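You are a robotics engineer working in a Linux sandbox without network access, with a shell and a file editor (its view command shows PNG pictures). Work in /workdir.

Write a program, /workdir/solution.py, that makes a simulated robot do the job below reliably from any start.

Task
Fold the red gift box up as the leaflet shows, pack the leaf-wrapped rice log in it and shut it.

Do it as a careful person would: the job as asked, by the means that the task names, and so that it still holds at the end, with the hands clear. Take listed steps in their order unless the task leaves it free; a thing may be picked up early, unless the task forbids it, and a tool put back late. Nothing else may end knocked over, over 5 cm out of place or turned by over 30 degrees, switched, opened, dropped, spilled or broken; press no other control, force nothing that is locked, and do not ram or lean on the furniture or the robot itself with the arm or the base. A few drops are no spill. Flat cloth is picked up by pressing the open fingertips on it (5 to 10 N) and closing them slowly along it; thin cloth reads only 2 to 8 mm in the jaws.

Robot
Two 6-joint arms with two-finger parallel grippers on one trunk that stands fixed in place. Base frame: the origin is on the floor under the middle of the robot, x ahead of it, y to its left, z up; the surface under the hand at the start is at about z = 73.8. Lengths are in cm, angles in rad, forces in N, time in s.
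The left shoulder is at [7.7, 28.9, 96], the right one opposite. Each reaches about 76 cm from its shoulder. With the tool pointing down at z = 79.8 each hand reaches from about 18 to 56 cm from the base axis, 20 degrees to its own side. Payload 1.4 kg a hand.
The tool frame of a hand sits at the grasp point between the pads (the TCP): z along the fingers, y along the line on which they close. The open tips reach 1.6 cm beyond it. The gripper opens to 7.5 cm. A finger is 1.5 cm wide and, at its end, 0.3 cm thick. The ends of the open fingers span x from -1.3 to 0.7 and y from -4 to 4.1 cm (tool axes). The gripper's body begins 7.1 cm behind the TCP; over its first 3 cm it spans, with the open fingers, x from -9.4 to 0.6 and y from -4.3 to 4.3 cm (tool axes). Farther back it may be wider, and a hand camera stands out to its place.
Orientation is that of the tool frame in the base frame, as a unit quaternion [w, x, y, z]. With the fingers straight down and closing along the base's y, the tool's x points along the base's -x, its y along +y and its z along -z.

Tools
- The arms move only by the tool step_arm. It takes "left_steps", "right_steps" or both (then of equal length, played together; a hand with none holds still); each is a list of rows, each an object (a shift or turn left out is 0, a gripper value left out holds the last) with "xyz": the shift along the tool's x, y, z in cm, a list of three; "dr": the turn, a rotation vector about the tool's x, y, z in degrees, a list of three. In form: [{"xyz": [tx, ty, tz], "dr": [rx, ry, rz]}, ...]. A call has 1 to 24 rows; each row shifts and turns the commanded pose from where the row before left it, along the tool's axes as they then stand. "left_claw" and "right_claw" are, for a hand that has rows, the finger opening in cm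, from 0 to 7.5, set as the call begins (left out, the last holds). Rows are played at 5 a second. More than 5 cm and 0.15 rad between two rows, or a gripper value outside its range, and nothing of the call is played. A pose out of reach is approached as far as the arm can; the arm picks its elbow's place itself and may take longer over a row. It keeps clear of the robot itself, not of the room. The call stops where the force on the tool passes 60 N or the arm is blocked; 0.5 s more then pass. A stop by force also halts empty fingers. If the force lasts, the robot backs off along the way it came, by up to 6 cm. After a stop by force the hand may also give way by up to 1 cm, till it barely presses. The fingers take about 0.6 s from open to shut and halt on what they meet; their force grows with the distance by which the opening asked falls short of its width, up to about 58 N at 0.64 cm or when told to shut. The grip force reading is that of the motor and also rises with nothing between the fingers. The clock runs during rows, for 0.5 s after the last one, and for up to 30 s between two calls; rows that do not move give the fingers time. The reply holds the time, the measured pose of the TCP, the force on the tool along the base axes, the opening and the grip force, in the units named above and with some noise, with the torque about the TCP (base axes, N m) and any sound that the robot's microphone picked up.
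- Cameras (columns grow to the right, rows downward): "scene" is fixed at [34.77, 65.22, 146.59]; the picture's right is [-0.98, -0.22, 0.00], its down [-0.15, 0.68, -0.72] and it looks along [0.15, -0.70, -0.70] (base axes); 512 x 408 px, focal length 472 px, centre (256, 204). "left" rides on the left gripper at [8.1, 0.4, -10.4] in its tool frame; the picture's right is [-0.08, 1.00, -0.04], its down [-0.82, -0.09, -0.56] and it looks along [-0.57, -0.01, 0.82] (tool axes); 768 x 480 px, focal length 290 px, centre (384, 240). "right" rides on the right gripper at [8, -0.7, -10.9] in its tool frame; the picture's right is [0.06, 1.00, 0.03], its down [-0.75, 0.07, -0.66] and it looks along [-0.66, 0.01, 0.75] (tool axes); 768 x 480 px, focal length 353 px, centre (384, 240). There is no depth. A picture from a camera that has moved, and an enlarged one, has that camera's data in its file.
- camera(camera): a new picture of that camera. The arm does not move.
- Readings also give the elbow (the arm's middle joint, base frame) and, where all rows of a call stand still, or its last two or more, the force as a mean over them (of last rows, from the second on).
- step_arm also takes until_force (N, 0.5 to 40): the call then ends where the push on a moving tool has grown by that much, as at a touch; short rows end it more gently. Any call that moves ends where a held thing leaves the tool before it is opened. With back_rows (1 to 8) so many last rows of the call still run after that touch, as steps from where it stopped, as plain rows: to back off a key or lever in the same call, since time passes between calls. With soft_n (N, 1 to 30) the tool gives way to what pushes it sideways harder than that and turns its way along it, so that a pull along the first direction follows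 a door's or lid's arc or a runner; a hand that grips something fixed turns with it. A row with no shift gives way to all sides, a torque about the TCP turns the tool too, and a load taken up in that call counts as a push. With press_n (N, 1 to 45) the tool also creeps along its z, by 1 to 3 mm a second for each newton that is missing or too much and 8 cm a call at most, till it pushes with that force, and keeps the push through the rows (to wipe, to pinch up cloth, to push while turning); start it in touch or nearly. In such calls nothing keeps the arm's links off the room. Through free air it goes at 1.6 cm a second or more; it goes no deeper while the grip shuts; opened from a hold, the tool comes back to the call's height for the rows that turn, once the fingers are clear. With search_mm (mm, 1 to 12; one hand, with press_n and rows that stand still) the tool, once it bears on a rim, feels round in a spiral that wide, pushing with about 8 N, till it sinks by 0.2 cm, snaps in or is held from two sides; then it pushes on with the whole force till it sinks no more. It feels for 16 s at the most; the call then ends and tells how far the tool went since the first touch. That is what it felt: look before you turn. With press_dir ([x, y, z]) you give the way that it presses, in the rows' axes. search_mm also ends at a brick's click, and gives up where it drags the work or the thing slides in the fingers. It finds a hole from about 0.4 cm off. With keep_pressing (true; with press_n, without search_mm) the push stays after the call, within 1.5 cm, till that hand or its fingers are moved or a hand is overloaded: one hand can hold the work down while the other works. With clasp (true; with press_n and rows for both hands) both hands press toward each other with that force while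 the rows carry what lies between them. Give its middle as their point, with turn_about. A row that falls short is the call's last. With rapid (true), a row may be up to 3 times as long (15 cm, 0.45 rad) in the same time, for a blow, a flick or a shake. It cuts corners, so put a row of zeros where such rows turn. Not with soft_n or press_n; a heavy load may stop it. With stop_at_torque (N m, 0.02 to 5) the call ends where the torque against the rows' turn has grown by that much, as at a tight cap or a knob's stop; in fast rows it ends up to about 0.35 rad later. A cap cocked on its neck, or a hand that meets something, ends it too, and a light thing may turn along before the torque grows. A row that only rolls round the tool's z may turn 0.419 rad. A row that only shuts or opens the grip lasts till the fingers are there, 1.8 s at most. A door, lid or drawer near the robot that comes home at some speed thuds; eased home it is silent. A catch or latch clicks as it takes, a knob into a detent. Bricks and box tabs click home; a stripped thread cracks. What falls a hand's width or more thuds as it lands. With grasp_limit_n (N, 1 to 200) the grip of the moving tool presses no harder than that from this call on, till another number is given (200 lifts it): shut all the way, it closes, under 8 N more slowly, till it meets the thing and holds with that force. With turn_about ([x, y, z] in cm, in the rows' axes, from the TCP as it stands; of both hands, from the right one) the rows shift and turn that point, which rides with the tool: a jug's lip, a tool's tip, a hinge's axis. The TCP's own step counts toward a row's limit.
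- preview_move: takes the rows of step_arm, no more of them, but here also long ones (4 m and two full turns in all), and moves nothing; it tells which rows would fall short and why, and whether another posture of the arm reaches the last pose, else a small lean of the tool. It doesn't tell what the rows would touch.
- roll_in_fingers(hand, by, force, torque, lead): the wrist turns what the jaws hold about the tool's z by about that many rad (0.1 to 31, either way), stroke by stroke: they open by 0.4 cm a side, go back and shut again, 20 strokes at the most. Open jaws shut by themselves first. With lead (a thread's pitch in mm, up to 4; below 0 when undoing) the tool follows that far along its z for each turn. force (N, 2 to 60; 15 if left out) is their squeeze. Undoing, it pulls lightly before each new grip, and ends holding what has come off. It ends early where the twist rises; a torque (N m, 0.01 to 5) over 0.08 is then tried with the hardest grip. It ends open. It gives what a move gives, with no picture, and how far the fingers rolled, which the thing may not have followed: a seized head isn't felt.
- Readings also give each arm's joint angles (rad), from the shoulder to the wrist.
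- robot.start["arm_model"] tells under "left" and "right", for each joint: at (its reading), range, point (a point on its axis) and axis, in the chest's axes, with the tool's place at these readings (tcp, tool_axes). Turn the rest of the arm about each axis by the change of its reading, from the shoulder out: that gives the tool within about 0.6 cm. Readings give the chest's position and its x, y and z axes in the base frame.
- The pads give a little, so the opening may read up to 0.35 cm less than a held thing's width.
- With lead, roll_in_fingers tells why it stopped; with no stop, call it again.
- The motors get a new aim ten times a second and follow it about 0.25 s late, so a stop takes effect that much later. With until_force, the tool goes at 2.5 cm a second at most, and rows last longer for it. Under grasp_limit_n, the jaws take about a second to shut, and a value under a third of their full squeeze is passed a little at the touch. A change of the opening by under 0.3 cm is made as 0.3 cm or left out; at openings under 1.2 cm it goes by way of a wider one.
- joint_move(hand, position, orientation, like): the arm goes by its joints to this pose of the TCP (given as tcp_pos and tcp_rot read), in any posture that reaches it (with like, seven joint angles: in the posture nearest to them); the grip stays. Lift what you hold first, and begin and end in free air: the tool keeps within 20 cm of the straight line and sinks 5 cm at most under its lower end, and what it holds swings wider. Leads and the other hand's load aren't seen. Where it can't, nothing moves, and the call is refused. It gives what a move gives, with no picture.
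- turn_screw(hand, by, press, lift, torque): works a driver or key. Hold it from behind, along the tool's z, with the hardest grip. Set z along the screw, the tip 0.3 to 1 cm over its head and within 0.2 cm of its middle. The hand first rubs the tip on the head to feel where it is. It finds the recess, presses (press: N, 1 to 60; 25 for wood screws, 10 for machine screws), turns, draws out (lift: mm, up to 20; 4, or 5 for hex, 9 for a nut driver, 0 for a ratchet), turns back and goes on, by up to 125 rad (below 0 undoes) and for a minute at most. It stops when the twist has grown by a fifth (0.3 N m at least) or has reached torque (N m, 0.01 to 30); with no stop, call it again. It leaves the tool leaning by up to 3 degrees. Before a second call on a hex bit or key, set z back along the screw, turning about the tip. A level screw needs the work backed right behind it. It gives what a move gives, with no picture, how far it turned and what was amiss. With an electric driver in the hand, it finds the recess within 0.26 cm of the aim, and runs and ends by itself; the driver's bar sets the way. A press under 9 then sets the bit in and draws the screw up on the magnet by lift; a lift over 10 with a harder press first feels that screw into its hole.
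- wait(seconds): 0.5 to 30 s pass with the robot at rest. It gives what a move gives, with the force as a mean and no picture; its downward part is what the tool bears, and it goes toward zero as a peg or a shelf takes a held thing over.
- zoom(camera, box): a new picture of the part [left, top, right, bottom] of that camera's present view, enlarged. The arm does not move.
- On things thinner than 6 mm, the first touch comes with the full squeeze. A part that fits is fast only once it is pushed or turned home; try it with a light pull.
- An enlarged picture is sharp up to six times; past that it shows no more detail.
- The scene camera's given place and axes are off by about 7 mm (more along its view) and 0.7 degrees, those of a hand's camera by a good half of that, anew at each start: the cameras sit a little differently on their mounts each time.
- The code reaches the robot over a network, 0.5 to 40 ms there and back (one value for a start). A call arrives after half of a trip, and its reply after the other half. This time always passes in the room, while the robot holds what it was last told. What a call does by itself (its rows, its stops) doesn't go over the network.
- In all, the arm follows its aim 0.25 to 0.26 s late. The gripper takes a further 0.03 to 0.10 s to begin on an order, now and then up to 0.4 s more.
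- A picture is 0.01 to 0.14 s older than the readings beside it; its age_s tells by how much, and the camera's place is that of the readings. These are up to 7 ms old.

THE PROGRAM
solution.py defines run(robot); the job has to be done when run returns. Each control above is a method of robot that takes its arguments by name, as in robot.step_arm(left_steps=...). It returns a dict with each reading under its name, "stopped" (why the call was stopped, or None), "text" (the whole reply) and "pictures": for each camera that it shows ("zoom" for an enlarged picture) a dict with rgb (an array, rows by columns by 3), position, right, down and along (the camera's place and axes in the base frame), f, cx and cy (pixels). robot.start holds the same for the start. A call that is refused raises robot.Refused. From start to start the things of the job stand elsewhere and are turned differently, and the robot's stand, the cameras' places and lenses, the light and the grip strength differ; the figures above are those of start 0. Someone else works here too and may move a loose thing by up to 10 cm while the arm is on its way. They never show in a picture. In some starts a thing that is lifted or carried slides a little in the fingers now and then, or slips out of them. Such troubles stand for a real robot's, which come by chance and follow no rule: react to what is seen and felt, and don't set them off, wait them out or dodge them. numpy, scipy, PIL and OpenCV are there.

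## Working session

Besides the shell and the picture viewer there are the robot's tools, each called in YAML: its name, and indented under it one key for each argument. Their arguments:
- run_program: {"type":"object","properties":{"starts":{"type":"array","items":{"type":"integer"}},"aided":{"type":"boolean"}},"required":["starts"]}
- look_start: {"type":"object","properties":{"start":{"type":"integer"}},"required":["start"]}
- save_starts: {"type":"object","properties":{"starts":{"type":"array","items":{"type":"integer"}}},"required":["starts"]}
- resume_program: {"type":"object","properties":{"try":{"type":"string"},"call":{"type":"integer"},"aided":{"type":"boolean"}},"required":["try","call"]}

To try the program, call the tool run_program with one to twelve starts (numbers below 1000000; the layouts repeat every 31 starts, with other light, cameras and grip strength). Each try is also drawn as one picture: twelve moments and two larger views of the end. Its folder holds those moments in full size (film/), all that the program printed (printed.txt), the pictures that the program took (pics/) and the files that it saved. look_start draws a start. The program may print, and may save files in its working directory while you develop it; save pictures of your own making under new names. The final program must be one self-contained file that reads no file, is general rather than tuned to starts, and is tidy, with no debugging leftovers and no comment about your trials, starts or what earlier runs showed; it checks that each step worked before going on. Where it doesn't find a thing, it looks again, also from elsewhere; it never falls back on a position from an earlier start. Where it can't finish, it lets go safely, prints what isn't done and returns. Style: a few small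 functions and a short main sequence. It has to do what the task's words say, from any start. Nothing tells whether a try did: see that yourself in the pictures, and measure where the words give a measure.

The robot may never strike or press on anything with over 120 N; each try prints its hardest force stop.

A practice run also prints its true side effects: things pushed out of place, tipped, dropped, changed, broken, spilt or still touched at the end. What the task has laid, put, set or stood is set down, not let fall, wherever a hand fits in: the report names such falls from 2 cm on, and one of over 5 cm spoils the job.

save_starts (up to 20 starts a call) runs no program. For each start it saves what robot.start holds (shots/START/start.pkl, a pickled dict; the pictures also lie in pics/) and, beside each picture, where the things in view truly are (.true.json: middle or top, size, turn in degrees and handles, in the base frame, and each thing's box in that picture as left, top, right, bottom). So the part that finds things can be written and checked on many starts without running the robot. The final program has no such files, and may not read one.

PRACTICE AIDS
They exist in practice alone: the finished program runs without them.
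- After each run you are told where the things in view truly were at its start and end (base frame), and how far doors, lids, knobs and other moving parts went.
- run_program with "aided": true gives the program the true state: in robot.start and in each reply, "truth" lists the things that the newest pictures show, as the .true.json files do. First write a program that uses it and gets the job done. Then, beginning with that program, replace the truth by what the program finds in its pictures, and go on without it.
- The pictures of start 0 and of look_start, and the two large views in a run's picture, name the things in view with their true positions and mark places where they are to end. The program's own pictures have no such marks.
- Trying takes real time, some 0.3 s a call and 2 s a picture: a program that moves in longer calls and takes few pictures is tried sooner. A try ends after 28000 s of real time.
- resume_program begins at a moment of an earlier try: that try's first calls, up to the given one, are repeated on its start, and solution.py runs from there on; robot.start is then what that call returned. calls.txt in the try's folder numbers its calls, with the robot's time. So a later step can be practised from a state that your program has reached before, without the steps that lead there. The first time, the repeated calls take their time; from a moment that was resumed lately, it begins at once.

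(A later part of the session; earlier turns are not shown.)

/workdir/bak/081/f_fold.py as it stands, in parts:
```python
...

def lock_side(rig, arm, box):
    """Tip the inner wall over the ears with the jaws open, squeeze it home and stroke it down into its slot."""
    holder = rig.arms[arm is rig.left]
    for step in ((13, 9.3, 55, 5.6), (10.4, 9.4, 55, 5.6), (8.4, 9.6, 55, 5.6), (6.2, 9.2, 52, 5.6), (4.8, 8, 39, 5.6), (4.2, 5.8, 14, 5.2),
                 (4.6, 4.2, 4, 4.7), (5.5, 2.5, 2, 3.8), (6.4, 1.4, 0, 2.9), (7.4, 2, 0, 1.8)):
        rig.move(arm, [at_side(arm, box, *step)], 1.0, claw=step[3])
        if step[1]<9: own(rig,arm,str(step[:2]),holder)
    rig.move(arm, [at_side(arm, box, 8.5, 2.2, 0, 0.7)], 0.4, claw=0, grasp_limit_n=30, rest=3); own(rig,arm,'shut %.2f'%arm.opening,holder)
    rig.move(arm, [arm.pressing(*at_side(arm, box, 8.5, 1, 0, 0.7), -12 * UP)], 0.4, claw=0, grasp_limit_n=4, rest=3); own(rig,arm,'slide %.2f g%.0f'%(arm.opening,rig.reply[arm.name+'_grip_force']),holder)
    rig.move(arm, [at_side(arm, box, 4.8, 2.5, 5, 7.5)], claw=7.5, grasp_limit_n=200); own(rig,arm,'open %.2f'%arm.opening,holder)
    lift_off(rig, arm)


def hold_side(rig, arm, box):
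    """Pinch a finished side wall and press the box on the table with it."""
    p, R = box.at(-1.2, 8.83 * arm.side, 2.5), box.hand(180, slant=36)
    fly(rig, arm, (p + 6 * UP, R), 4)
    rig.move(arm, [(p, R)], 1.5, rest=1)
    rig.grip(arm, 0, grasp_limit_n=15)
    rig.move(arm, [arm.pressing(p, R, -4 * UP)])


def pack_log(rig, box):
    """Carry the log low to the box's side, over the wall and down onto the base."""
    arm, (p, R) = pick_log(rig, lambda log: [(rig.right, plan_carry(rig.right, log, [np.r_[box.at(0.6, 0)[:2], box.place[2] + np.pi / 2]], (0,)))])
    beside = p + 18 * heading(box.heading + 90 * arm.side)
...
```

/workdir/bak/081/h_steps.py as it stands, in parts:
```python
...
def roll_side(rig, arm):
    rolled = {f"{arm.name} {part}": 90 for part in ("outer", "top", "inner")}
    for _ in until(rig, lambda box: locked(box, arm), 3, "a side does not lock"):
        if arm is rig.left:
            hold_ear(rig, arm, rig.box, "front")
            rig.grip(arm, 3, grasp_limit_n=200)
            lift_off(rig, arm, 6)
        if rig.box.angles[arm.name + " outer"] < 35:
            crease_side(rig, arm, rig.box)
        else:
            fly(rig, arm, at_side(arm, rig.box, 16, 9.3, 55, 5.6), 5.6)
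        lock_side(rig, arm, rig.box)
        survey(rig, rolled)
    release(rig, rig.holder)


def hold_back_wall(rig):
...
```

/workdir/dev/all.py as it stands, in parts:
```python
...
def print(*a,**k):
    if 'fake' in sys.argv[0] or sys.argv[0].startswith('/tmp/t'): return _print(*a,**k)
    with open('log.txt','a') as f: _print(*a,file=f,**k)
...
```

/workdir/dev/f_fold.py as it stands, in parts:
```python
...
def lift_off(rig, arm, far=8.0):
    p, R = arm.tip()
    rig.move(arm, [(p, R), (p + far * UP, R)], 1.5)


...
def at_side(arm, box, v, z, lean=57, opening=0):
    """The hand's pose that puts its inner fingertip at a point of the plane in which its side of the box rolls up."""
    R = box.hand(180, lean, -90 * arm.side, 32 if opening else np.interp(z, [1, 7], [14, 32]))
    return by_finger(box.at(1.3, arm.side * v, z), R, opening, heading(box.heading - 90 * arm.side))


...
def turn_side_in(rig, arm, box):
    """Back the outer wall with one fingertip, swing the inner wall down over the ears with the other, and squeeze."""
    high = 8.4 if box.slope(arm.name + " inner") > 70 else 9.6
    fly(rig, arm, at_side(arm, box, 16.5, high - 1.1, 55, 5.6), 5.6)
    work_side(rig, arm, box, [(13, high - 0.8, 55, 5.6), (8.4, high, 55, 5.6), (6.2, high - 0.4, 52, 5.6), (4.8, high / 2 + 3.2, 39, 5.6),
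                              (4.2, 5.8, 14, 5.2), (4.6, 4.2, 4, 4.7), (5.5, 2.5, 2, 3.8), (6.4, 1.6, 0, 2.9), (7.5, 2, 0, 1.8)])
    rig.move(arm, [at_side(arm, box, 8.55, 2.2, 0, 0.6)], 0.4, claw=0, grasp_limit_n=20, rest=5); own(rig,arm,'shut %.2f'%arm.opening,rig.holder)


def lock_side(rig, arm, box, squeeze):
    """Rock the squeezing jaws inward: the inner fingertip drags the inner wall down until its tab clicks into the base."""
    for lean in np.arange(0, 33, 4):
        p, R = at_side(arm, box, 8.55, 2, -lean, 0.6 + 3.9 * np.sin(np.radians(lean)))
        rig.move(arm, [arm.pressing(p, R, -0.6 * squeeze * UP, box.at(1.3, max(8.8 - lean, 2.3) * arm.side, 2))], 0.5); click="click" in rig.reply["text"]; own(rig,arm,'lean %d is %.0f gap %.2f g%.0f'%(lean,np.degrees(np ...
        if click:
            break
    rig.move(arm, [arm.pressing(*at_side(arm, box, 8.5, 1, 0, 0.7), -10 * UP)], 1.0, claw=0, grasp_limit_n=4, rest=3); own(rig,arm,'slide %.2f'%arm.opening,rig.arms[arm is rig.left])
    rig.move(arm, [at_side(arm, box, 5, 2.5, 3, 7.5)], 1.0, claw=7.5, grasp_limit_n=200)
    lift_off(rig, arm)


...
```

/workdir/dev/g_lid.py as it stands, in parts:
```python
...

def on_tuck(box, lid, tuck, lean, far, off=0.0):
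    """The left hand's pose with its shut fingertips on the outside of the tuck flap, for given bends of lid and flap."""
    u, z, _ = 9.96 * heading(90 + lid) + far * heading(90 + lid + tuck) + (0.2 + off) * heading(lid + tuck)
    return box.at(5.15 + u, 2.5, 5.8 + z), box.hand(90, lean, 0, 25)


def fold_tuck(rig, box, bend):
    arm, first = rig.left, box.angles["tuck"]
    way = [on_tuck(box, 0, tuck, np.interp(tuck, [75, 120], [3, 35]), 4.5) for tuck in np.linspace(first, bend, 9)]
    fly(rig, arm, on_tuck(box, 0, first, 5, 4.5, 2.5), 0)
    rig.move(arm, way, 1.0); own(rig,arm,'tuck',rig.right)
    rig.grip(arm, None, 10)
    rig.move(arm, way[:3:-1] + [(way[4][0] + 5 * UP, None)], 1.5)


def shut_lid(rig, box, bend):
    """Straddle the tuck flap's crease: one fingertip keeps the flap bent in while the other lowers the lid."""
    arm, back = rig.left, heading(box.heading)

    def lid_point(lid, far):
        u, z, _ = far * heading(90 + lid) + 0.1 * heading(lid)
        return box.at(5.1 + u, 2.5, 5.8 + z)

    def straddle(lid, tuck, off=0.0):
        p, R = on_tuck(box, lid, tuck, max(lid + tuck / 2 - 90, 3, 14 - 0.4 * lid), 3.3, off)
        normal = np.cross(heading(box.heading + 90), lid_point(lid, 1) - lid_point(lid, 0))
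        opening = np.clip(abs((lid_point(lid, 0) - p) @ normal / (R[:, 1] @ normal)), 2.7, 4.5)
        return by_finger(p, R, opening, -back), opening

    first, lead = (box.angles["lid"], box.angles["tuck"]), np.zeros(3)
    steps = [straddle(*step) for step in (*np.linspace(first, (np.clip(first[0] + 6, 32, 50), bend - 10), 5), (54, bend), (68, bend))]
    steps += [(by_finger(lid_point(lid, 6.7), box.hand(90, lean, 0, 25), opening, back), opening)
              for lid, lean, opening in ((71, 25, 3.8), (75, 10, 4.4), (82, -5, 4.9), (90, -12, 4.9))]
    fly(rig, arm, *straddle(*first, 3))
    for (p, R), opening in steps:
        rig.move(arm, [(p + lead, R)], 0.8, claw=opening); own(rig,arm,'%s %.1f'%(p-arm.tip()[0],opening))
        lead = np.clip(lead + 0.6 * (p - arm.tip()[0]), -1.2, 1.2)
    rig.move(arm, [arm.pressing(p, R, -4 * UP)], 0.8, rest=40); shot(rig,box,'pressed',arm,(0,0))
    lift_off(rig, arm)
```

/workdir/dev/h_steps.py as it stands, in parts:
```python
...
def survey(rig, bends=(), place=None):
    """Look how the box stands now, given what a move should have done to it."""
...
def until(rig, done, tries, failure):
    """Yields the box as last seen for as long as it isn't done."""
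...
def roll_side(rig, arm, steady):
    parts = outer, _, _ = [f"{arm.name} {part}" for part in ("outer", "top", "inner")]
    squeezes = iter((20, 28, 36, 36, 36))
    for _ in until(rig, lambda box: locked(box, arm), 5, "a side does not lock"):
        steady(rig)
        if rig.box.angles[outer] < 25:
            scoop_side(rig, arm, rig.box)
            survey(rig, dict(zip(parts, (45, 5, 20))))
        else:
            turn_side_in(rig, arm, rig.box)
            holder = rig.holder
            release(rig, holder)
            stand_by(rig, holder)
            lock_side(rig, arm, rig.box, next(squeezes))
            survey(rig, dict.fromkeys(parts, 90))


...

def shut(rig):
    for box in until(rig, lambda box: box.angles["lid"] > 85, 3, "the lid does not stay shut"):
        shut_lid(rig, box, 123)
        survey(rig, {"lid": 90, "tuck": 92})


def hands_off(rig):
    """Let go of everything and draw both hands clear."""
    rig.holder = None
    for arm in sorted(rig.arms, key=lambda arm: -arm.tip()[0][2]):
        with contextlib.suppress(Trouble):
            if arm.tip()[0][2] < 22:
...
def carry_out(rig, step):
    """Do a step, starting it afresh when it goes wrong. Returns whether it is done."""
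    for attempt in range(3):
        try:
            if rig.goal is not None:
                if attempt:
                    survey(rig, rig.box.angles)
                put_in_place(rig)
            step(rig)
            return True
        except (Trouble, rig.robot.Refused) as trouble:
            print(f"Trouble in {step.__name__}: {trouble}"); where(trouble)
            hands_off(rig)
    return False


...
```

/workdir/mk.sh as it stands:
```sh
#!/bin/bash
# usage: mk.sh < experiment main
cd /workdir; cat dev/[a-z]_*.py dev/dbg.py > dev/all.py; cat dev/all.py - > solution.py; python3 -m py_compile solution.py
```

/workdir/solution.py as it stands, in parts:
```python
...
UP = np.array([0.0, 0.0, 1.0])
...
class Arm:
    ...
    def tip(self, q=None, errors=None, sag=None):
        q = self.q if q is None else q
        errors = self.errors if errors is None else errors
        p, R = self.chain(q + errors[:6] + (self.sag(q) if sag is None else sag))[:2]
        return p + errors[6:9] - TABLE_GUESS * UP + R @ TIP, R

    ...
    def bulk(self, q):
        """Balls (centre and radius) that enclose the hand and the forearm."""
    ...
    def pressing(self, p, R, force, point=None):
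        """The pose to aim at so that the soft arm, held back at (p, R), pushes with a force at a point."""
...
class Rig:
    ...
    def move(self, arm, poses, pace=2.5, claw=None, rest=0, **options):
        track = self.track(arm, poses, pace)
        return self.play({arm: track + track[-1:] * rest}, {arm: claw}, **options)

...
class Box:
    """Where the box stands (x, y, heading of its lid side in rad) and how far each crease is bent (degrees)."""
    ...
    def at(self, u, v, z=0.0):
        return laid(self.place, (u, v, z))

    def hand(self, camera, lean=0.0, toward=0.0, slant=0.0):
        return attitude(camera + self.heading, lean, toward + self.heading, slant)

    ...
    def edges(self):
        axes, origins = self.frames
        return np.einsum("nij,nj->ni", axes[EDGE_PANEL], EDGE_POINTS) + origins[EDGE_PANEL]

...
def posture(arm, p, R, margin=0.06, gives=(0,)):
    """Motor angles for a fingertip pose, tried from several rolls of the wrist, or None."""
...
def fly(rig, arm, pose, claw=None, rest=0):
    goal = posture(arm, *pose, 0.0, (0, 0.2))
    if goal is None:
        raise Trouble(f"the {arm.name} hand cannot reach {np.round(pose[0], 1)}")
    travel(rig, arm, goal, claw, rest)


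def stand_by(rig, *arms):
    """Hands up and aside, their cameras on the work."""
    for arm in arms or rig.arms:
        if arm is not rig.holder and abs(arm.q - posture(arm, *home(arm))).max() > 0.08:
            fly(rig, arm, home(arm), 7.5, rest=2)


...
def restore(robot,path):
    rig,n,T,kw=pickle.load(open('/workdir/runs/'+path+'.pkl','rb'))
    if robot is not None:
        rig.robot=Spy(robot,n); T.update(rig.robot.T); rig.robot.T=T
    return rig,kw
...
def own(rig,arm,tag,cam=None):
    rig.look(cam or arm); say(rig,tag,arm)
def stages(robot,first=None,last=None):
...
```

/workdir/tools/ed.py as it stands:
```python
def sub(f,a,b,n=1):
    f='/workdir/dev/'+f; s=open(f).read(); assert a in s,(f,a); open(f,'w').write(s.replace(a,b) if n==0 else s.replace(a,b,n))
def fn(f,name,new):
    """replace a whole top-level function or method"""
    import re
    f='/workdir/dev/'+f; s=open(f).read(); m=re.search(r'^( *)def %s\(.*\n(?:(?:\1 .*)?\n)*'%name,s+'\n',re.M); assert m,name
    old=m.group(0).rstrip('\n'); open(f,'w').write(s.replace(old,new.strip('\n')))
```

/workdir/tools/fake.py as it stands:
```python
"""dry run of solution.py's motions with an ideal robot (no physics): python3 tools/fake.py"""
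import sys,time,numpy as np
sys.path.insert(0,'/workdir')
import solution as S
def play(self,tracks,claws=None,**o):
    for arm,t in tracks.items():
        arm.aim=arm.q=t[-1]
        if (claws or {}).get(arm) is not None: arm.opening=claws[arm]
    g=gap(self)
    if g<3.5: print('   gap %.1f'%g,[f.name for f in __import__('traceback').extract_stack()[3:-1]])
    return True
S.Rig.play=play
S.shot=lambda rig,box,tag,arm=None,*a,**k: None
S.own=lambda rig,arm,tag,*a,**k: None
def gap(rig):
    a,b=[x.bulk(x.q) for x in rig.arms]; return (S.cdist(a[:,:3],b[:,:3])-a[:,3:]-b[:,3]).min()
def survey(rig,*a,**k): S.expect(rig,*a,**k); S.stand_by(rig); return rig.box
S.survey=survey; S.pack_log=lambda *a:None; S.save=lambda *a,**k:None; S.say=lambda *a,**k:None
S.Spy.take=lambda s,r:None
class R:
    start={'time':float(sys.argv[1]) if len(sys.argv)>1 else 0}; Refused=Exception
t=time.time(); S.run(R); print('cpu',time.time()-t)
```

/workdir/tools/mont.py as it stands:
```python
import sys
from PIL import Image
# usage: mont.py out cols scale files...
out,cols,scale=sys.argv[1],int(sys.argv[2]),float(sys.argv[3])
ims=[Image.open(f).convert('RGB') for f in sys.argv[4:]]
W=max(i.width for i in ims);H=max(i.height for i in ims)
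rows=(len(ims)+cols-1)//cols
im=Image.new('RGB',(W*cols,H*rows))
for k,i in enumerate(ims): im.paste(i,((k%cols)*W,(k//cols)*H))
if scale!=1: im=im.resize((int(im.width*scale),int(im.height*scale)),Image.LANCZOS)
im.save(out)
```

resume_program:
  try: "082_start9"
  call: 450
  aided: true

```text
start 9: the program ran to its end; ended at 1745 s after 682 calls; force stops 0; side effects: none; picture: runs/086_start9/film.png
truly, at the start (base frame, cm): red gift box middle [34.0, 15.9, 75.0], turned -149.0 degrees; leaf-wrapped rice log middle [39.8, -15.7, 77.1], turned 148.0 degrees; red gift box inside top [34.2, 15.6, 75.1], turned -149.0 degrees; filter chamber middle [34.9, -42.4, 77.5], turned -50.0 degrees; red gift box front wall middle [29.9, 22.7, 75.0], turned to -0.0 degrees (shut 90.0, open 0.0); red gift box left front ear middle [39.4, 28.3, 75.0], turned to -0.0 degrees (shut 90.0, open 0.0); red gift box left outer wall middle [44.2, 22.1, 75.0], turned to -0.0 degrees (shut 90.0, open 0.0); red gift box back wall middle [38.1, 9.1, 75.0], turned to -0.1 degrees (shut 90.0, open 0.0); glass with sweet milk middle [29.9, -57.3, 78.9], turned -107.0 degrees; red gift box left wall top middle [46.8, 23.7, 75.0], turned to -0.0 degrees (shut 90.0, open 0.0); red gift box right front ear middle [20.5, 16.8, 75.0], turned to -0.0 degrees (shut 90.0, open 0.0); red gift box right outer wall middle [23.8, 9.7, 75.0], turned to -0.0 degrees (shut 90.0, open 0.0); red gift box left back ear middle [47.5, 15.0, 75.1], turned to -0.0 degrees (shut 90.0, open 0.0); red gift box left inner wall middle [49.4, 25.3, 75.0], turned to -0.0 degrees (shut 90.0, open 0.0); red gift box right back ear middle [28.6, 3.5, 75.0], turned to -0.0 degrees (shut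 90.0, open 0.0); red gift box right wall top middle [21.1, 8.1, 75.0], turned to -0.0 degrees (shut 90.0, open 0.0)
truly, at the end (base frame, cm): red gift box middle [47.4, -10.3, 75.0], turned -168.0 degrees; leaf-wrapped rice log middle [48.1, -7.5, 77.3], turned 102.0 degrees; red gift box right lid wing middle [39.5, -11.5, 81.8], turned to 95.4 degrees (shut 90.0, open 0.0); red gift box right wall top middle [38.7, -12.1, 80.8], turned to 75.0 degrees (shut 90.0, open 0.0); red gift box right outer wall middle [38.5, -12.2, 77.9], turned to 89.7 degrees (shut 90.0, open 0.0); red gift box right inner wall middle [39.0, -12.1, 78.1], turned to 104.1 degrees (shut 90.0, open 0.0); red gift box lid middle [47.6, -11.1, 83.5], turned to 54.8 degrees (shut 90.0, open 0.0); filter chamber middle [34.9, -42.4, 77.5], turned -50.0 degrees; red gift box tuck flap middle [46.3, -4.8, 85.3], turned to 58.4 degrees (shut 90.0, open 0.0); red gift box back wall middle [48.5, -15.2, 77.9], turned to 91.2 degrees (shut 90.0, open 0.0); red gift box front wall middle [46.4, -5.4, 77.8], turned to 91.0 degrees (shut 90.0, open 0.0); red gift box left lid wing middle [55.2, -8.3, 81.8], turned to 95.9 degrees (shut 90.0, open 0.0); red gift box left wall top middle [56.1, -8.5, 80.8], turned to 82.5 degrees (shut 90.0, open 0.0); glass with sweet milk middle [29.9, -57.3, 78.9], turned -107.0 degrees; red gift box left inner wall middle [55.8, -8.6, 78.0], turned to 96.7 degrees (shut 90.0, open 0.0); red gift box left outer wall middle [56.3, -8.5, 77.9], turned to 89.6 degrees (shut 90.0, open 0.0)
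truly, parts that move: red gift box front wall turns from 90 (shut) to 0 (open) degrees: -0 at the start, -0 to 92.2 on the way, 91 at the end; red gift box left front ear turns from 90 (shut) to 0 (open) degrees: -0 at the start, -0 to 98.3 on the way, 89.7 at the end; red gift box left outer wall turns from 90 (shut) to 0 (open) degrees: -0 at the start, -0 to 90.5 on the way, 89.6 at the end; red gift box back wall turns from 90 (shut) to 0 (open) degrees: -0.1 at the start, -0.1 to 92.2 on the way, 91.2 at the end; red gift box left wall top turns from 90 (shut) to 0 (open) degrees: -0 at the start, -0 to 87.4 on the way, 82.5 at the end; red gift box right front ear turns from 90 (shut) to 0 (open) degrees: -0 at the start, -0 to 93.7 on the way, 89.5 at the end; red gift box right outer wall turns from 90 (shut) to 0 (open) degrees: -0 at the start, -0 to 90.5 on the way, 89.7 at the end; red gift box left back ear turns from 90 (shut) to 0 (open) degrees: -0 at the start, -0 to 92.1 on the way, 89.5 at the end
```

```bash
cd /workdir; cut -c1-220 runs/086_start9/log.txt | sed 's/aim \[[^]]*\]//; s/tip \[[^]]*\]//' | grep -v '^#[0-9]* (' | tail -n +8 | head -150
```

```text
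#486 survey [43.8  2.8] 0  {eFR:89>109} box [43.1, 3.2, 75.0] 1 t0 oL=44 iL=20?
#507 shut 0.55   F [ 1. -2. -2.] box [43.0, 3.0, 75.1] 2 t0 eBR=91 tL=55 iL=125
#512 lean 0 is -0 gap 0.55 g20   F [ 1. -1. 13.] box [42.6, 3.2, 75.0] 1 t0 
#514 lean 4 is 4 gap 0.63 g24   F [-4.  3. 11.] box [42.7, 3.2, 75.0] 0 t0 tL=56 iL=123
#516 lean 8 is 6 gap 0.78 g32   F [-2.  3. 12.] box [42.8, 2.8, 75.0] 0 t0 tL=60 iL=119
#518 lean 12 is 8 gap 0.85 g37   F [-1.  4. 12.] box [43.0, 1.9, 75.0] -1 t0 tL=63 iL=117
#520 lean 16 is 11 gap 1.15 g24   F [ 0.  1. 10.] box [43.0, 1.4, 75.0] 0 t0 tL=69 iL=111
#522 lean 20 is 15 gap 1.44 g23   F [-1.  1. 10.] box [43.0, 1.4, 75.0] 0 t0 B=90 tL=76 iL=105
#524 lean 24 is 19 gap 1.78 g23   F [ 1. -0. 11.] box [43.0, 1.4, 75.0] 0 t0 F=89 iL=104
#526 lean 28 is 22 gap 2.07 g22   F [-1.  1. 11.] box [43.0, 1.4, 75.0] 0 t0 tL=77
#528 lean 32 is 26 gap 2.44 g20   F [ 1. -1. 10.] box [43.0, 1.3, 75.0] 0 t0 iL=103
   !! 529 stopped in row 5 (left hand): the held thing left the tool; the commanded pose is now the  stopped in row 5 (left hand): the held thing left the tool; the commanded pose is now the measured one
#532 slide 0.63   F [ 2. -3. 10.] box [42.2, 2.9, 75.0] 0 t0 F=88 B=82 tL=66 iL=114
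#538 survey [43.6  2.5] -2  {tuck?:12>22} box [42.7, 2.8, 75.0] -2 t0 B=80? eFL=89 eBL=87 oL=52 tL=40 iL=71
#543 pressed   F [-4. -3.  4.] box [42.8, 2.8, 75.0] -2 t0 B=88 eBR=90
#548 eased   F [-5. -2.  4.] box [43.1, 2.7, 75.0] -2 t0 B=83 lid=-24 eBR=91
#551 survey [43.6  2.2] -2  {} box [43.1, 2.7, 75.0] -2 t0 
#557 survey [43.9  2.4] -2  {} box [43.1, 2.7, 75.0] -2 t0 B=80?
#562 pressed   F [0. 0. 4.] box [43.1, 2.7, 75.0] -1 t0 B=89
#566 eased   F [-1. -1.  6.] box [43.2, 2.7, 75.0] -1 t0 B=86
#569 survey [43.7  2.2] -1  {} box [43.2, 2.7, 75.0] -1 t0 
#590 shut 0.59   F [ 1. -2.  0.] box [42.9, 2.3, 75.1] 1 t0 eFL=90 eBL=90 eBR=93 oL=90 tL=62 iL=118
#595 lean 0 is 0 gap 0.59 g20   F [-1.  1. 18.] box [42.4, 2.5, 75.0] -1 t0 B=82 lid=-26
#597 lean 4 is 4 gap 0.70 g18   F [-1.  1. 15.] box [42.5, 2.5, 75.0] -2 t0 tL=67 iL=113
#599 lean 8 is 8 gap 0.93 g23   F [-1.  2. 16.] box [42.5, 2.5, 75.0] -2 t0 tL=75 iL=105
#601 lean 12 is 12 gap 1.18 g22   F [ 2.  1. 17.] box [42.5, 2.5, 75.0] -2 t0 tL=83 iL=97
#603 lean 16 is 16 gap 1.52 g23   F [-2.  2. 14.] box [42.5, 2.5, 75.0] -2 t0 B=83 tL=84 iL=96
#605 lean 20 is 19 gap 1.78 g21   F [ 1.  1. 16.] box [42.5, 2.5, 75.0] -2 t0 tL=85
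#607 lean 24 is 23 gap 2.18 g19   F [ 4.  0. 12.] box [42.5, 2.5, 75.0] -2 t0 
#609 lean 28 is 27 gap 2.44 g24   F [ 2.  2. 14.] box [42.5, 2.5, 75.0] -2 t0 iL=95
#611 lean 32 is 30 gap 2.81 g19   F [-2.  3. 13.] box [42.5, 2.4, 75.0] -2 t0 tL=86
   !! 612 stopped in row 4 (left hand): the held thing left the tool; the commanded pose is now the  stopped in row 4 (left hand): the held thing left the tool; the commanded pose is now the measured one
#615 slide 0.63   F [ 2. -3.  6.] box [42.4, 1.7, 75.3] -1 t2 B=82 tL=73 iL=108
#621 survey [43.2  1.8] -3  {} box [42.4, 2.2, 75.0] -3 t0 B=80? eFL=89 eBL=86 oL=52 tL=44 iL=67 iR=18
#626 pressed   F [4. 2. 7.] box [42.6, 2.0, 75.0] -3 t0 B=89 eBR=91
#630 eased   F [-3. -1.  5.] box [42.7, 2.0, 75.0] -3 t0 B=85
#633 survey [43.2  1.4] -3  {} box [42.7, 2.0, 75.0] -3 t0 
#639 survey [43.5  1.6] -3  {} box [42.7, 2.0, 75.0] -3 t0 B=79?
#644 pressed   F [2. 2. 6.] box [43.1, 1.8, 75.0] -2 t0 B=91 eBL=88
#648 eased   F [-3. -2.  5.] box [43.3, 1.7, 75.0] -2 t0 B=87 eBR=92
#651 survey [43.8  1.2] -2  {eBR:92>88} box [43.3, 1.7, 75.0] -2 t0 
#672 shut 0.59   F [ 1. -1.  0.] box [43.1, 1.3, 75.1] 0 t0 eFL=90 eBL=90 eBR=94 oL=90 tL=67 iL=113
#678 lean 0 is 1 gap 0.63 g21   F [-1.  1. 20.] box [42.5, 1.6, 75.0] -2 t0 B=82 lid=-28 tL=72 iL=108
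#680 lean 4 is 4 gap 0.67 g24   F [ 0.  3. 18.] box [42.5, 1.6, 75.0] -2 t0 tL=76 iL=105
#682 lean 8 is 8 gap 1.00 g21   F [-1.  2. 18.] box [42.5, 1.6, 75.0] -2 t0 tL=83 iL=98
#684 lean 12 is 12 gap 1.29 g21   F [ 1.  2. 17.] box [42.4, 1.6, 75.0] -2 t0 B=83 tL=85 iL=95
#686 lean 16 is 15 gap 1.66 g24   F [-0.  3. 18.] box [42.4, 1.7, 75.0] -2 t0 tL=86
#688 lean 20 is 19 gap 2.07 g21   F [-2.  4. 18.] box [42.4, 1.7, 75.0] -2 t0 iL=94
#690 lean 24 is 23 gap 2.37 g22   F [ 1.  4. 19.] box [42.4, 1.7, 75.0] -2 t0 tL=85 iL=95
#692 lean 28 is 25 gap 2.63 g24   F [-0.  3. 18.] box [42.4, 1.2, 75.0] -2 t0 tL=67 iL=113
#694 lean 32 is 28 gap 2.92 g20   F [ 1.  3. 17.] box [42.4, 1.0, 75.0] -2 t0 tL=66
   !! 695 stopped in row 6 (left hand): the held thing left the tool; the commanded pose is now the  stopped in row 6 (left hand): the held thing left the tool; the commanded pose is now the measured one
#698 slide 0.63   F [ 2. -2.  7.] box [42.3, 1.2, 75.1] -2 t1 B=82 lid=-27 tL=71 iL=109
#704 survey [43.2  0.8] -4  {} box [42.4, 1.0, 75.0] -4 t0 B=80? lid=-26? eFL=89 eBL=86 oL=52 tL=44 iL=67
#709 pressed   F [-0. -1.  4.] box [42.7, 0.8, 75.0] -4 t0 B=89 eBR=92
#713 eased   F [-5. -1.  4.] box [43.0, 0.5, 75.0] -2 t0 B=86 lid=-27 eBR=93
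#716 survey [43.5  0. ] -2  {} box [43.0, 0.5, 75.0] -2 t0 
#737 shut 0.59   F [ 2. -1.  0.] box [42.8, 0.2, 75.1] -1 t0 eFL=90 eBL=90 eBR=95 oL=90 tL=70 iL=110
#743 lean 0 is 1 gap 0.63 g20   F [ 0.  0. 20.] box [42.2, 0.6, 75.0] -2 t0 B=82 lid=-28 eBR=94 tL=77 iL=103
#745 lean 4 is 5 gap 0.70 g19   F [ 0.  2. 18.] box [42.1, 0.6, 75.0] -3 t0 tL=81 iL=99
#747 lean 8 is 9 gap 1.04 g21   F [ 0.  1. 18.] box [42.2, 0.6, 75.0] -3 t0 B=83 tL=86 iL=94
   !! 748  heard: click
#749 lean 12 is 12 gap 1.37 g21   F [ 1.  1. 17.] box [42.1, 0.6, 75.0] -3 t0 tL=87 iL=93
#751 slide 0.63   F [ 0. -1. 10.] box [41.9, 0.6, 75.0] -3 t0 B=87 iL=94
#757 survey [43.1 -2.1] -2  {} box [42.3, -1.9, 75.0] -2 t0 B=88? lid=-27? eFL=89 eBL=89? tL=85
SAVED roll_left call 757
#767 survey [41.8  3.1] -0  {} box [40.9, 3.4, 75.0] 0 t0 F=90 lid=-26?
#774 survey [41.6  3.2] -0  {} box [40.9, 3.3, 75.0] 0 t0 eFL=90 eBL=90 iL=95
#778 up   F [-2. -1.  1.] box [40.9, 3.3, 75.0] 0 t0 oR=83 tR=8 iR=34
#783 survey [41.6  3.2] -0  {iL:180>171} box [40.9, 3.4, 75.0] 0 t0 oR=42 iR=20?
#804 shut 0.55   F [ 1.  3. -1.] box [40.9, 3.5, 75.1] 0 t0 tR=55 iR=125
#809 lean 0 is -1 gap 0.55 g20   F [-1.  1. 13.] box [40.6, 3.1, 75.0] 0 t0 tL=84
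#811 lean 4 is -5 gap 0.63 g24   F [-2. -3. 12.] box [40.7, 3.1, 75.0] 0 t0 tR=56 iR=124
#813 lean 8 is -8 gap 0.89 g20   F [ 0. -2. 10.] box [40.8, 3.2, 75.0] 1 t0 tR=63 iR=117
#815 lean 12 is -11 gap 1.11 g18   F [-0. -3. 11.] box [40.7, 3.2, 75.0] 0 t0 tR=70 iR=110
#817 lean 16 is -15 gap 1.41 g20   F [-1. -2. 10.] box [40.8, 3.4, 75.1] 0 t0 tR=73 iR=107
#819 lean 20 is -18 gap 1.63 g22   F [-0. -2. 10.] box [40.9, 3.6, 75.0] 0 t0 
#821 lean 24 is -21 gap 1.96 g24   F [-1. -2. 10.] box [40.9, 3.9, 75.0] 0 t0 tR=74 iR=106
#823 lean 28 is -25 gap 2.26 g23   F [ 1. -2. 10.] box [40.9, 3.9, 75.0] 0 t0 
#825 lean 32 is -28 gap 2.59 g21   F [-5. -9. 13.] box [41.0, 4.3, 75.0] -1 t0 lid=-30 tR=75
   !! 826 stopped in row 5 (right hand): the held thing left the tool; the commanded pose is now the stopped in row 5 (right hand): the held thing left the tool; the commanded pose is now the measured one
#830 slide 0.63   F [1. 2. 7.] box [39.4, 3.8, 75.1] -1 t1 lid=-27 tR=61 iR=119
#836 survey [40.3  3.6] 1  {tuck:12>19} box [39.4, 3.9, 75.0] 1 t0 B=89? lid=-26? eBL=89 oR=52 tR=39 iR=75
#843 survey [40.  4.] 1  {} box [39.4, 4.1, 75.0] 1 t0 eBL=90 iL=96
#864 shut 0.59   F [ 0.  1. -0.] box [39.4, 4.4, 75.0] 1 t0 B=88 oR=90 tR=61 iR=119
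#869 lean 0 is -0 gap 0.59 g19   F [-2. -2. 17.] box [39.4, 4.3, 75.0] 2 t0 tL=83 iL=97
#871 lean 4 is -5 gap 0.67 g24   F [-2. -3. 17.] box [39.4, 4.3, 75.0] 2 t0 tR=64 iR=116
#873 lean 8 is -8 gap 0.89 g21   F [-1. -2. 17.] box [39.4, 4.3, 75.0] 2 t0 tR=71 iR=109
#875 lean 12 is -12 gap 1.22 g20   F [-1. -1. 16.] box [39.4, 4.3, 75.0] 2 t0 tR=81 iR=99
#877 lean 16 is -16 gap 1.48 g21   F [-1. -1. 16.] box [39.4, 4.3, 75.0] 2 t0 tR=85 iR=96
#879 lean 20 is -20 gap 1.85 g22   F [ 0. -1. 14.] box [39.4, 4.3, 75.0] 2 t0 tR=86 iR=95
#881 lean 24 is -23 gap 2.15 g23   F [ 0. -2. 14.] box [39.4, 4.3, 75.0] 2 t0 iR=94
#883 lean 28 is -27 gap 2.48 g23   F [-1. -4. 15.] box [39.4, 4.3, 75.0] 2 t0 
#885 lean 32 is -30 gap 2.77 g24   F [ 1. -3. 14.] box [39.4, 4.5, 75.0] 2 t0 tR=87
   !! 886 stopped in row 4 (right hand): the held thing left the tool; the commanded pose is now the stopped in row 4 (right hand): the held thing left the tool; the commanded pose is now the measured one
#890 slide 0.63   F [0. 2. 7.] box [39.7, 5.1, 75.4] 0 t2 tR=78 iR=102
#896 survey [40.4  6.5] -1  {oR?:90>95 iR?:179>186} box [39.5, 6.7, 75.0] -1 t0 tR=76 iR=103?
SAVED roll_right call 896
#906 survey [41.8  2.9] -0  {} box [40.9, 3.1, 75.0] 0 t0 iR=104
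#916 over 4.40   F [-3. -2. -2.] box [40.9, 3.1, 75.0] 0 t0 
#918 down 4.40   F [-2. -2.  1.] box [41.5, 3.5, 75.0] 0 t0 
#924 survey [42.4  3.4] 0  {iR:179>186} box [41.5, 3.5, 75.0] 0 t0 tR=75
SAVED pack call 925
#932 tuck   F [ 4. -2.  3.] box [41.8, 3.5, 75.0] 1 t0 B=91 lid=-2 tuck=105
#941 survey [42.8  3.3] 0  {} box [41.8, 3.5, 75.0] 1 t0 lid=-13 tuck=58
#955 wing 1.04   F [-3.  1. -0.] box [41.6, 3.3, 75.0] 1 t0 lid=-5 tuck=65 tL=82 wL=165
#964 survey [42.6  3. ] 1  {} box [41.6, 3.3, 75.0] 1 t0 lid=-12 tuck=58 wL=96
#978 wing 1.04   F [-3. -1.  0.] box [41.2, 3.6, 75.0] 1 t0 lid=-5 tuck=66 wR=164
#987 survey [42.2  3.3] 1  {} box [41.2, 3.6, 75.0] 1 t0 lid=-11 tuck=58 wR=96
SAVED fold_flaps call 987
#990 [-0.02  0.09 -0.02] 3.3   F [ 9. -4.  3.] box [41.2, 3.6, 75.0] 1 t0 lid=-10 tuck=60
#992 [-0.06 -0.07 -0.08] 3.3   F [-4.  3. -1.] box [41.2, 3.6, 75.0] 1 t0 lid=4 tuck=65
#994 [ 0.2   0.03 -0.12] 3.3   F [2. 0. 2.] box [41.2, 3.6, 75.0] 1 t0 lid=17 tuck=82
#996 [ 0.2  -0.01  0.07] 3.5   F [-0.  0.  2.] box [42.2, 3.3, 75.0] -4 t0 lid=35 tuck=79
#998 [-0.13  0.12  0.09] 3.6   F [ 4. -2.  3.] box [43.2, 2.7, 75.0] -10 t0 lid=47 tuck=77
#1000 [ 0.06 -0.07  0.01] 3.4   F [ 2. -1.  1.] box [43.3, 2.7, 75.0] -10 t0 lid=64 tuck=78
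#1002 [ 0.01 -0.02  0.13] 3.4   F [-0.  0.  6.] box [43.3, 2.7, 75.0] -10 t0 lid=75 tuck=77
#1004 [-0.53  0.08 -0.31] 3.8   F [-3.  2.  0.] box [43.4, 2.7, 75.0] -10 t0 lid=74 tuck=63
#1006 [-0.65  0.11 -0.36] 4.4   F [-2.  2.  0.] box [43.4, 2.7, 75.0] -10 t0 lid=77 tuck=58
#1008 [-0.05 -0.02  0.  ] 4.9   F [-5.  2.  0.] box [43.4, 2.7, 75.0] -10 t0 lid=85
#1010 [-0.09  0.04 -0.55] 4.9   F [-6.  3.  5.] box [43.4, 2.7, 75.0] -10 t0 F=91 lid=87 tuck=52
#1013 pressed   F [-2.  1.  6.] box [43.4, 2.7, 75.0] -10 t0 lid=88 tuck=48
#1018 survey [44.2  2.4] -10  {iL:179>187} box [43.4, 2.7, 75.0] -10 t0 lid=54
#1021 [ 0.04 -0.03  0.13] 3.9   F [-2.  1.  0.] box [43.4, 2.7, 75.0] -10 t0 lid=56 tuck=49
#1023 [-0.05 -0.04 -0.08] 4.5   F [-5.  2. -1.] box [43.4, 2.7, 75.0] -10 t0 lid=57 tuck=57
#1025 [-0.04  0.01 -0.07] 4.5   F [-3.  2.  0.] box [43.6, 2.6, 75.0] -11 t0 lid=61 tuck=60
#1027 [ 0.31 -0.03  0.15] 4.5   F [ 0.  1. -0.] box [44.3, 2.1, 75.0] -15 t0 lid=64
#1029 [ 0.16 -0.04  0.02] 3.8   F [ 8. -5. -0.] box [45.1, 1.7, 75.0] -19 t0 tuck=62
#1031 [ 0.26 -0.02  0.08] 3.4   F [ 8. -4. -0.] box [45.4, 1.5, 75.0] -20 t0 lid=68 tuck=63
#1033 [-0.11  0.01  0.22] 3.4   F [-0. -0.  3.] box [45.5, 1.4, 75.0] -21 t0 lid=80
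#1035 [-0.63  0.08 -0.5 ] 3.8   F [-4.  4.  0.] box [45.5, 1.4, 75.0] -21 t0 lid=74 tuck=58
#1037 [-0.41  0.23 -0.38] 4.4   F [-6.  2.  0.] box [45.5, 1.4, 75.0] -21 t0 lid=78
#1039 [-0.15 -0.06 -0.01] 4.9   F [-6.  3.  1.] box [45.5, 1.4, 75.0] -21 t0 lid=85
#1041 [-0.17 -0.02 -0.55] 4.9   F [-10.   4.   3.] box [45.5, 1.4, 75.0] -21 t0 lid=87 tuck=53
#1044 pressed   F [-3.  3.  6.] box [45.5, 1.4, 75.0] -21 t0 lid=88 tuck=48
#1049 survey [46.2  1.1] -21  {iL:179>187 wR:96>105} box [45.5, 1.4, 75.0] -21 t0 lid=55
#1052 [-0.    0.06  0.11] 4.0   F [-7.  4. -1.] box [45.5, 1.4, 75.0] -21 t0 lid=57
#1054 [ 0.14 -0.17 -0.12] 4.5   F [-10.   4.  -1.] box [45.5, 1.4, 75.0] -21 t0 tuck=55
#1056 [-0.06  0.24 -0.18] 4.5   F [-9.  5. -1.] box [45.8, 1.2, 75.0] -22 t0 lid=60 tuck=61
#1058 [ 0.17 -0.27  0.25] 4.5   F [ 8. -4. -0.] box [46.2, 1.0, 75.0] -24 t0 lid=65
#1060 [ 0.27 -0.19  0.1 ] 3.8   F [ 6. -3. -0.] box [46.9, 0.5, 75.0] -27 t0 lid=66
#1062 [ 0.04 -0.01  0.11] 3.4   F [ 6. -2.  0.] box [47.3, -0.1, 75.0] -31 t0 lid=69 tuck=62
#1064 [-0.14  0.15 -0.07] 3.4   F [ 1. -0.  2.] box [47.5, -0.2, 75.0] -31 t0 lid=78
#1066 [-0.61  0.16 -0.4 ] 3.8   F [-4.  2.  0.] box [47.5, -0.2, 75.0] -31 t0 lid=75 tuck=58
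#1068 [-0.34  0.17 -0.21] 4.4   F [-6.  3.  1.] box [47.5, -0.2, 75.0] -31 t0 lid=78
#1070 [-0.06 -0.02 -0.09] 4.9   F [-6.  2.  1.] box [47.5, -0.2, 75.0] -31 t0 lid=85
#1072 [-0.04  0.02 -0.55] 4.9   F [-10.   5.   1.] box [47.5, -0.2, 75.0] -31 t0 lid=87 tuck=53
#1075 pressed   F [-3.  2.  6.] box [47.5, -0.2, 75.0] -31 t0 lid=88 tuck=48
#1080 survey [48.1 -0.5] -32  {iL:179>187 wR:96>106} box [47.5, -0.2, 75.0] -31 t0 lid=55
Trouble in shut: the lid does not stay shut
```

```bash
cd /workdir
ls runs/086_start9/pics | grep png | sort -n | tr '\n' ' ' | cut -c1-200; echo; python3 - <<'E'
import re
n=0
for l in open('/workdir/runs/086_start9/calls.txt'):
    p=l.split()
    if 985<=int(p[0])<=1020: print(l.strip(),end=' | ')
E
echo; grep -n "OUTLINE = " -A8 dev/b_flat.py; ls runs/086_start9/pics | grep png | sort -n | awk -F_ '$1>1030 && $1<1075' | tr '\n' ' '
```

```text
505_zoom.png 510_right.png 514_right.png 518_left.png 519_right.png 520_zoom.png 525_right.png 529_right.png 530_left.png 531_right.png 532_zoom.png 536_right.png 540_left.png 541_right.png 542_zoom.p

985 1572.2 s camera | 986 1572.3 s camera | 987 1572.3 s zoom | 988 1577.6 s step_arm | 989 1579.0 s step_arm | 990 1579.0 s camera | 991 1580.3 s step_arm | 992 1580.3 s camera | 993 1581.5 s step_arm | 994 1581.5 s camera | 995 1582.6 s step_arm | 996 1582.6 s camera | 997 1583.6 s step_arm | 998 1583.6 s camera | 999 1584.9 s step_arm | 1000 1584.9 s camera | 1001 1586.1 s step_arm | 1002 1586.1 s camera | 1003 1587.0 s step_arm | 1004 1587.0 s camera | 1005 1588.0 s step_arm | 1006 1588.0 s camera | 1007 1588.9 s step_arm | 1008 1588.9 s camera | 1009 1589.7 s step_arm | 1010 1589.7 s camera | 1011 1595.0 s step_arm | 1012 1598.9 s step_arm | 1013 1599.0 s zoom | 1014 1601.1 s step_arm | 1015 1603.8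 s step_arm | 1016 1603.8 s camera | 1017 1603.9 s camera | 1018 1603.9 s zoom | 1019 1608.2 s step_arm | 1020 1609.5 s step_arm | 
5:OUTLINE = [(-9.7, 0), (-10.0, 0.75), (-10.78, 1.1), (-10.78, 8.85), (-10.66, 8.85), (-10.5, 11.05), (-9.05, 13.52),
6-           (-5.7, 13.52), (-5.2, 13.52), (-5.2, 14.78), (-4.9, 14.78), (-4.6, 20.8), (4.6, 20.8), (4.9, 14.78),
7-           (5.2, 14.78), (5.2, 13.52), (5.7, 13.52), (9.05, 13.52), (10.5, 11.05), (10.6, 9.9), (11.0, 9.6),
8-           (11.5, 9.9), (12.1, 10.7), (12.9, 11.5), (13.95, 12.3), (15.25, 13.13), (18.6, 13.13), (20.35, 8.27),
9-           (20.76, 8.27), (20.76, 7.85), (23.75, 7.85), (24.6, 7.68), (25.3, 7.2), (25.8, 6.5), (25.98, 5.65),
10-           (25.98, 0)]
11-CARD = 0.2
12-
13-
1042_left.png 1049_left.png 1050_right.png 1051_zoom.png 1054_left.png 1056_left.png 1058_left.png 1060_left.png 1062_left.png 1064_left.png 1066_left.png 1068_left.png 1070_left.png 1072_left.png 1074_left.png 
```

```bash
cd /workdir/runs/086_start9/pics; python3 /workdir/tools/mont.py /tmp/m.png 3 0.6 1049_left.png 1054_left.png 1058_left.png 1060_left.png 1062_left.png 1064_left.png
```

```text
(no output)
```

View /tmp/m.png

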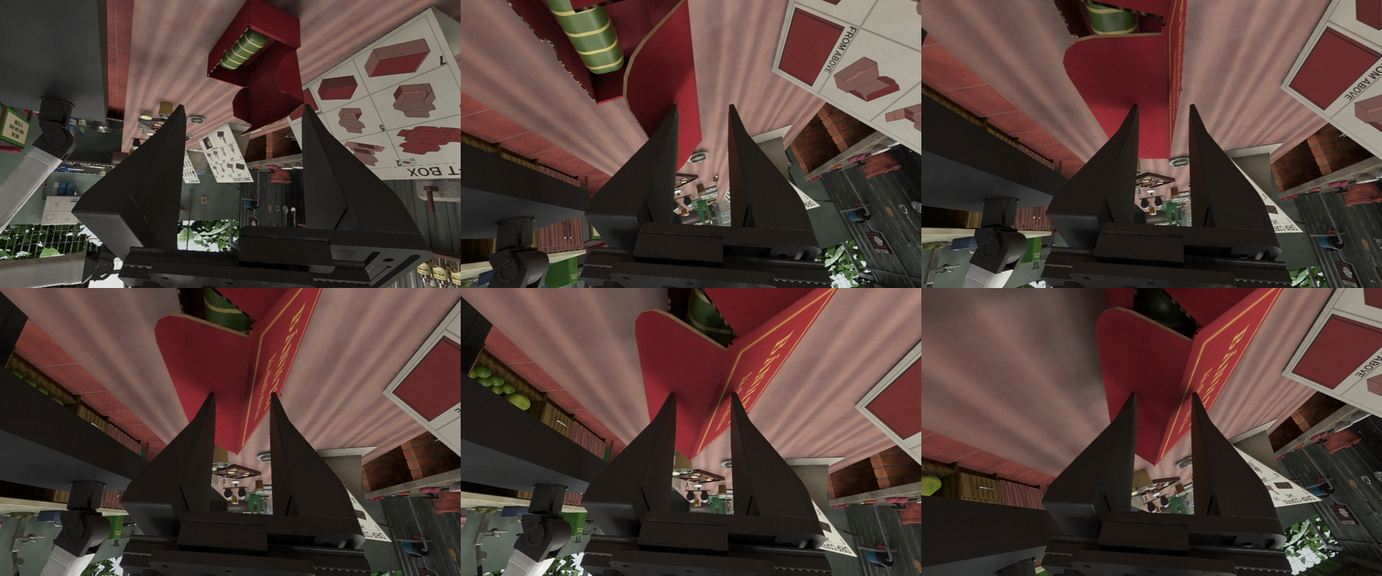

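```bash
cd /workdir; python3 - <<'E'
import sys; sys.path.insert(0,'tools')
from ed import *
fn('f_fold.py','lock_side','''
def lock_side(rig, arm, box):
    """Rock the squeezing jaws inward: the inner fingertip drags the inner wall down until its tab enters the base."""
    def rocked(lean, press, lever):
        p, R = at_side(arm, box, 8.55, 2, -lean, 0.6 + 3.9 * np.sin(np.radians(lean)))
        return arm.pressing(p, R, -press * UP, box.at(1.3, (8.8 - lever) * arm.side, 2))

    for lean, press, lever in ((0, 10, 0), (4, 16, 4.5), (8, 23, 4.7), (12, 27, 4), (16, 29, 3.8), (20, 31, 3.6)):
        rig.move(arm, [rocked(lean, press, lever)], 0.7, rest=3); click="click" in rig.reply["text"]; own(rig,arm,'lean %d is %.0f gap %.2f g%.0f z%.1f'%(lean,np.degrees(np.arcsin(arm.tip()[1][2,1])),arm.opening,rig.reply[arm.name+'_grip_force'],arm.tip()[0][2]),rig.arms[arm is rig.left])
        if click:
            break
    rig.move(arm, [rocked(lean, 6, 3)], 2.0, claw=0, grasp_limit_n=4); own(rig,arm,'eased %.2f'%arm.opening,rig.arms[arm is rig.left])
    rig.move(arm, [arm.tip()], claw=5, grasp_limit_n=200, rest=2)
    rig.move(arm, [at_side(arm, box, 4.5, 2.5, 3, 7.5)], 1.0, claw=7.5)
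    lift_off(rig, arm)


def press_rim(rig, arm, box):
    """Press a side wall's top home; the fingertips stand staggered, so that one is sure to be on it."""
    p, R = box.at(-0.8, 8.65 * arm.side, 5.9), box.hand(105 * arm.side, slant=-5)
    fly(rig, arm, (p + 4 * UP, R), 2.6)
    way = [arm.pressing(p, R, -press * UP) for press in (0, 8, 16, 24)]
    rig.move(arm, way, 1.0, rest=10); own(rig,arm,'rim %s'%(arm.tip()[0]-p),rig.arms[arm is rig.left])
    rig.move(arm, way[::-1] + [(p + 4 * UP, R)], 2.0)
''')
sub('f_fold.py','grasp_limit_n=20, rest=5','grasp_limit_n=25, rest=5')
sub('h_steps.py','    squeezes = iter((20, 28, 36, 36, 36))\n','')
sub('h_steps.py','''lock_side(rig, arm, rig.box, next(squeezes))
            survey(rig, dict.fromkeys(parts, 90))
''','''lock_side(rig, arm, rig.box)
            survey(rig, dict.fromkeys(parts, 90))
    press_rim(rig, arm, rig.box)
    stand_by(rig)
''')
sub('g_lid.py','def on_tuck(box, lid, tuck, lean, far, off=0.0):','def on_tuck(box, v, lid, tuck, lean, far, off=0.0):')
sub('g_lid.py','box.at(5.15 + u, 2.5, 5.8 + z)','box.at(5.15 + u, v, 5.8 + z)')
sub('g_lid.py','on_tuck(box, 0, ','on_tuck(box, 2.5, 0, ',0)
sub('g_lid.py','on_tuck(box, lid, tuck, max','on_tuck(box, -3, lid, tuck, max')
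sub('g_lid.py','box.at(5.1 + u, 2.5, 5.8 + z)','box.at(5.1 + u, -3, 5.8 + z)')
sub('g_lid.py','def shut_lid(','''def behind_box(box, gap):
    """The right hand's pose with the edge of its shut fingers along the back wall."""
    return box.at(5.75 + gap, -3.3 - 2 * gap, 3.2 + gap / 2), box.hand(180, 64, 90)


def shut_lid(''')
fn('h_steps.py','shut','''
def shut(rig):
    for box in until(rig, lambda box: box.angles["lid"] > 85, 1, "the lid does not stay shut"):
        fly(rig, rig.right, behind_box(box, 4), 0)
        rig.move(rig.right, [behind_box(box, 0)], 1.0)
        rig.holder = rig.right
        shut_lid(rig, survey(rig), 123)
        rig.holder = None
        rig.move(rig.right, [behind_box(box, 4)], 1.5)
        survey(rig, {"lid": 90, "tuck": 92})
''')
E
cat > /tmp/main.py <<'E'
@guarded
def run(robot):
    rig=restore(robot,'086_start9/fold_flaps')[0]; RIG[:]=[rig]
    shut(rig)
    for arm in rig.arms: press_rim(rig,arm,rig.box); stand_by(rig)
    survey(rig)
E
./mk.sh < /tmp/main.py; python3 tools/fake.py | uniq -c| tail -32 | cut -c1-150; 
cat > /tmp/t1.py <<'E'
import sys; sys.path.insert(0,'/workdir')
from solution import *
rig=restore(None,'086_start9/roll_left')[0]
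box=Box(rig.box.place,{**rig.box.angles,'lid':-5})
for arm in rig.arms:
  arm.opening=2.6
  for cam,lean in ((105,0),(105,10),(75,0),(75,10),(105,20),(75,20)):
    p,R=box.at(-0.8, 8.65 * arm.side, 5.9), box.hand(cam * arm.side, lean,0,slant=-5)
    q=posture(arm,p,R); b=arm.bulk(q)[6:]
    print(arm.name,cam,lean,(cdist(b[:,:3],box.edges()).min(1)-b[:,3]).min().round(1))
E
python3 /tmp/t1.py
```

```text
      1 cpu 0.25472521781921387
left 105 0 -1.1
left 105 10 1.2
left 75 0 1.0
left 75 10 3.7
left 105 20 3.7
left 75 20 4.3
right 105 0 -1.2
right 105 10 1.2
right 75 0 0.9
right 75 10 3.6
right 105 20 3.7
right 75 20 4.3
```

```bash
cd /workdir; python3 - <<'E'
import sys; sys.path.insert(0,'tools')
from ed import *
sub('f_fold.py','box.at(-0.8, 8.65 * arm.side, 5.9), box.hand(105 * arm.side','box.at(-1.5, 8.65 * arm.side, 5.9), box.hand(75 * arm.side')
E
./mk.sh < /tmp/main.py; python3 tools/fake.py | uniq -c| tail -32 | cut -c1-150
```

```text
      1 cpu 0.41021060943603516
```

```bash
cd /workdir; cat > /tmp/main.py <<'E'
@guarded
def run(robot):
    rig=stages(robot,"082_start9/fold_ears")
E
sed -i 's/for attempt in range(3):\n        try/XX/' dev/h_steps.py; ./mk.sh < /tmp/main.py; python3 - <<'E'
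s=open('/workdir/solution.py').read()
s=s.replace('''    for attempt in range(3):
        try:
            if rig.goal''','''    for attempt in range(1):
        try:
            if rig.goal''')
open('/workdir/solution.py','w').write(s)
E
python3 tools/fake.py | uniq -c| tail -32 | cut -c1-150
cat > tools/l.sh <<'E'
#!/bin/bash
# l.sh RUN_startS [width]: log without tip/aim/box columns
sed 's/aim \[[^]]*\]//; s/tip \[[^]]*\]//; s/, 7[0-9]\.[0-9]\]/]/; s/ t0 / /; s/  */ /g; s/stopped in row \([0-9]*\) (\([a-z]*\) hand): the held thing left.*/slip \2/' /workdir/runs/$1/log.txt | cut -c1-${2:-150}
E
chmod +x tools/l.sh
```

```text
      1    gap 3.4 ['stages', 'carry_out', 'roll_right', 'roll_side', 'turn_side_in', 'work_side', 'move']
      1 Trouble in pack: type object 'R' has no attribute 'camera'
      1    at [('pack', 1546), ('until', 1403), ('<lambda>', 1546), ('spot_log', 902), ('overview', 288), ('f', 1617)]
      1 Trouble in pack: type object 'R' has no attribute 'camera'
      1    at [('pack', 1546), ('until', 1403), ('<lambda>', 1546), ('spot_log', 902), ('overview', 288), ('f', 1617)]
      1 Trouble in pack: type object 'R' has no attribute 'camera'
      1    at [('pack', 1546), ('until', 1403), ('<lambda>', 1546), ('spot_log', 902), ('overview', 288), ('f', 1617)]
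      1 GAVE UP
      1 cpu 0.6719563007354736
```

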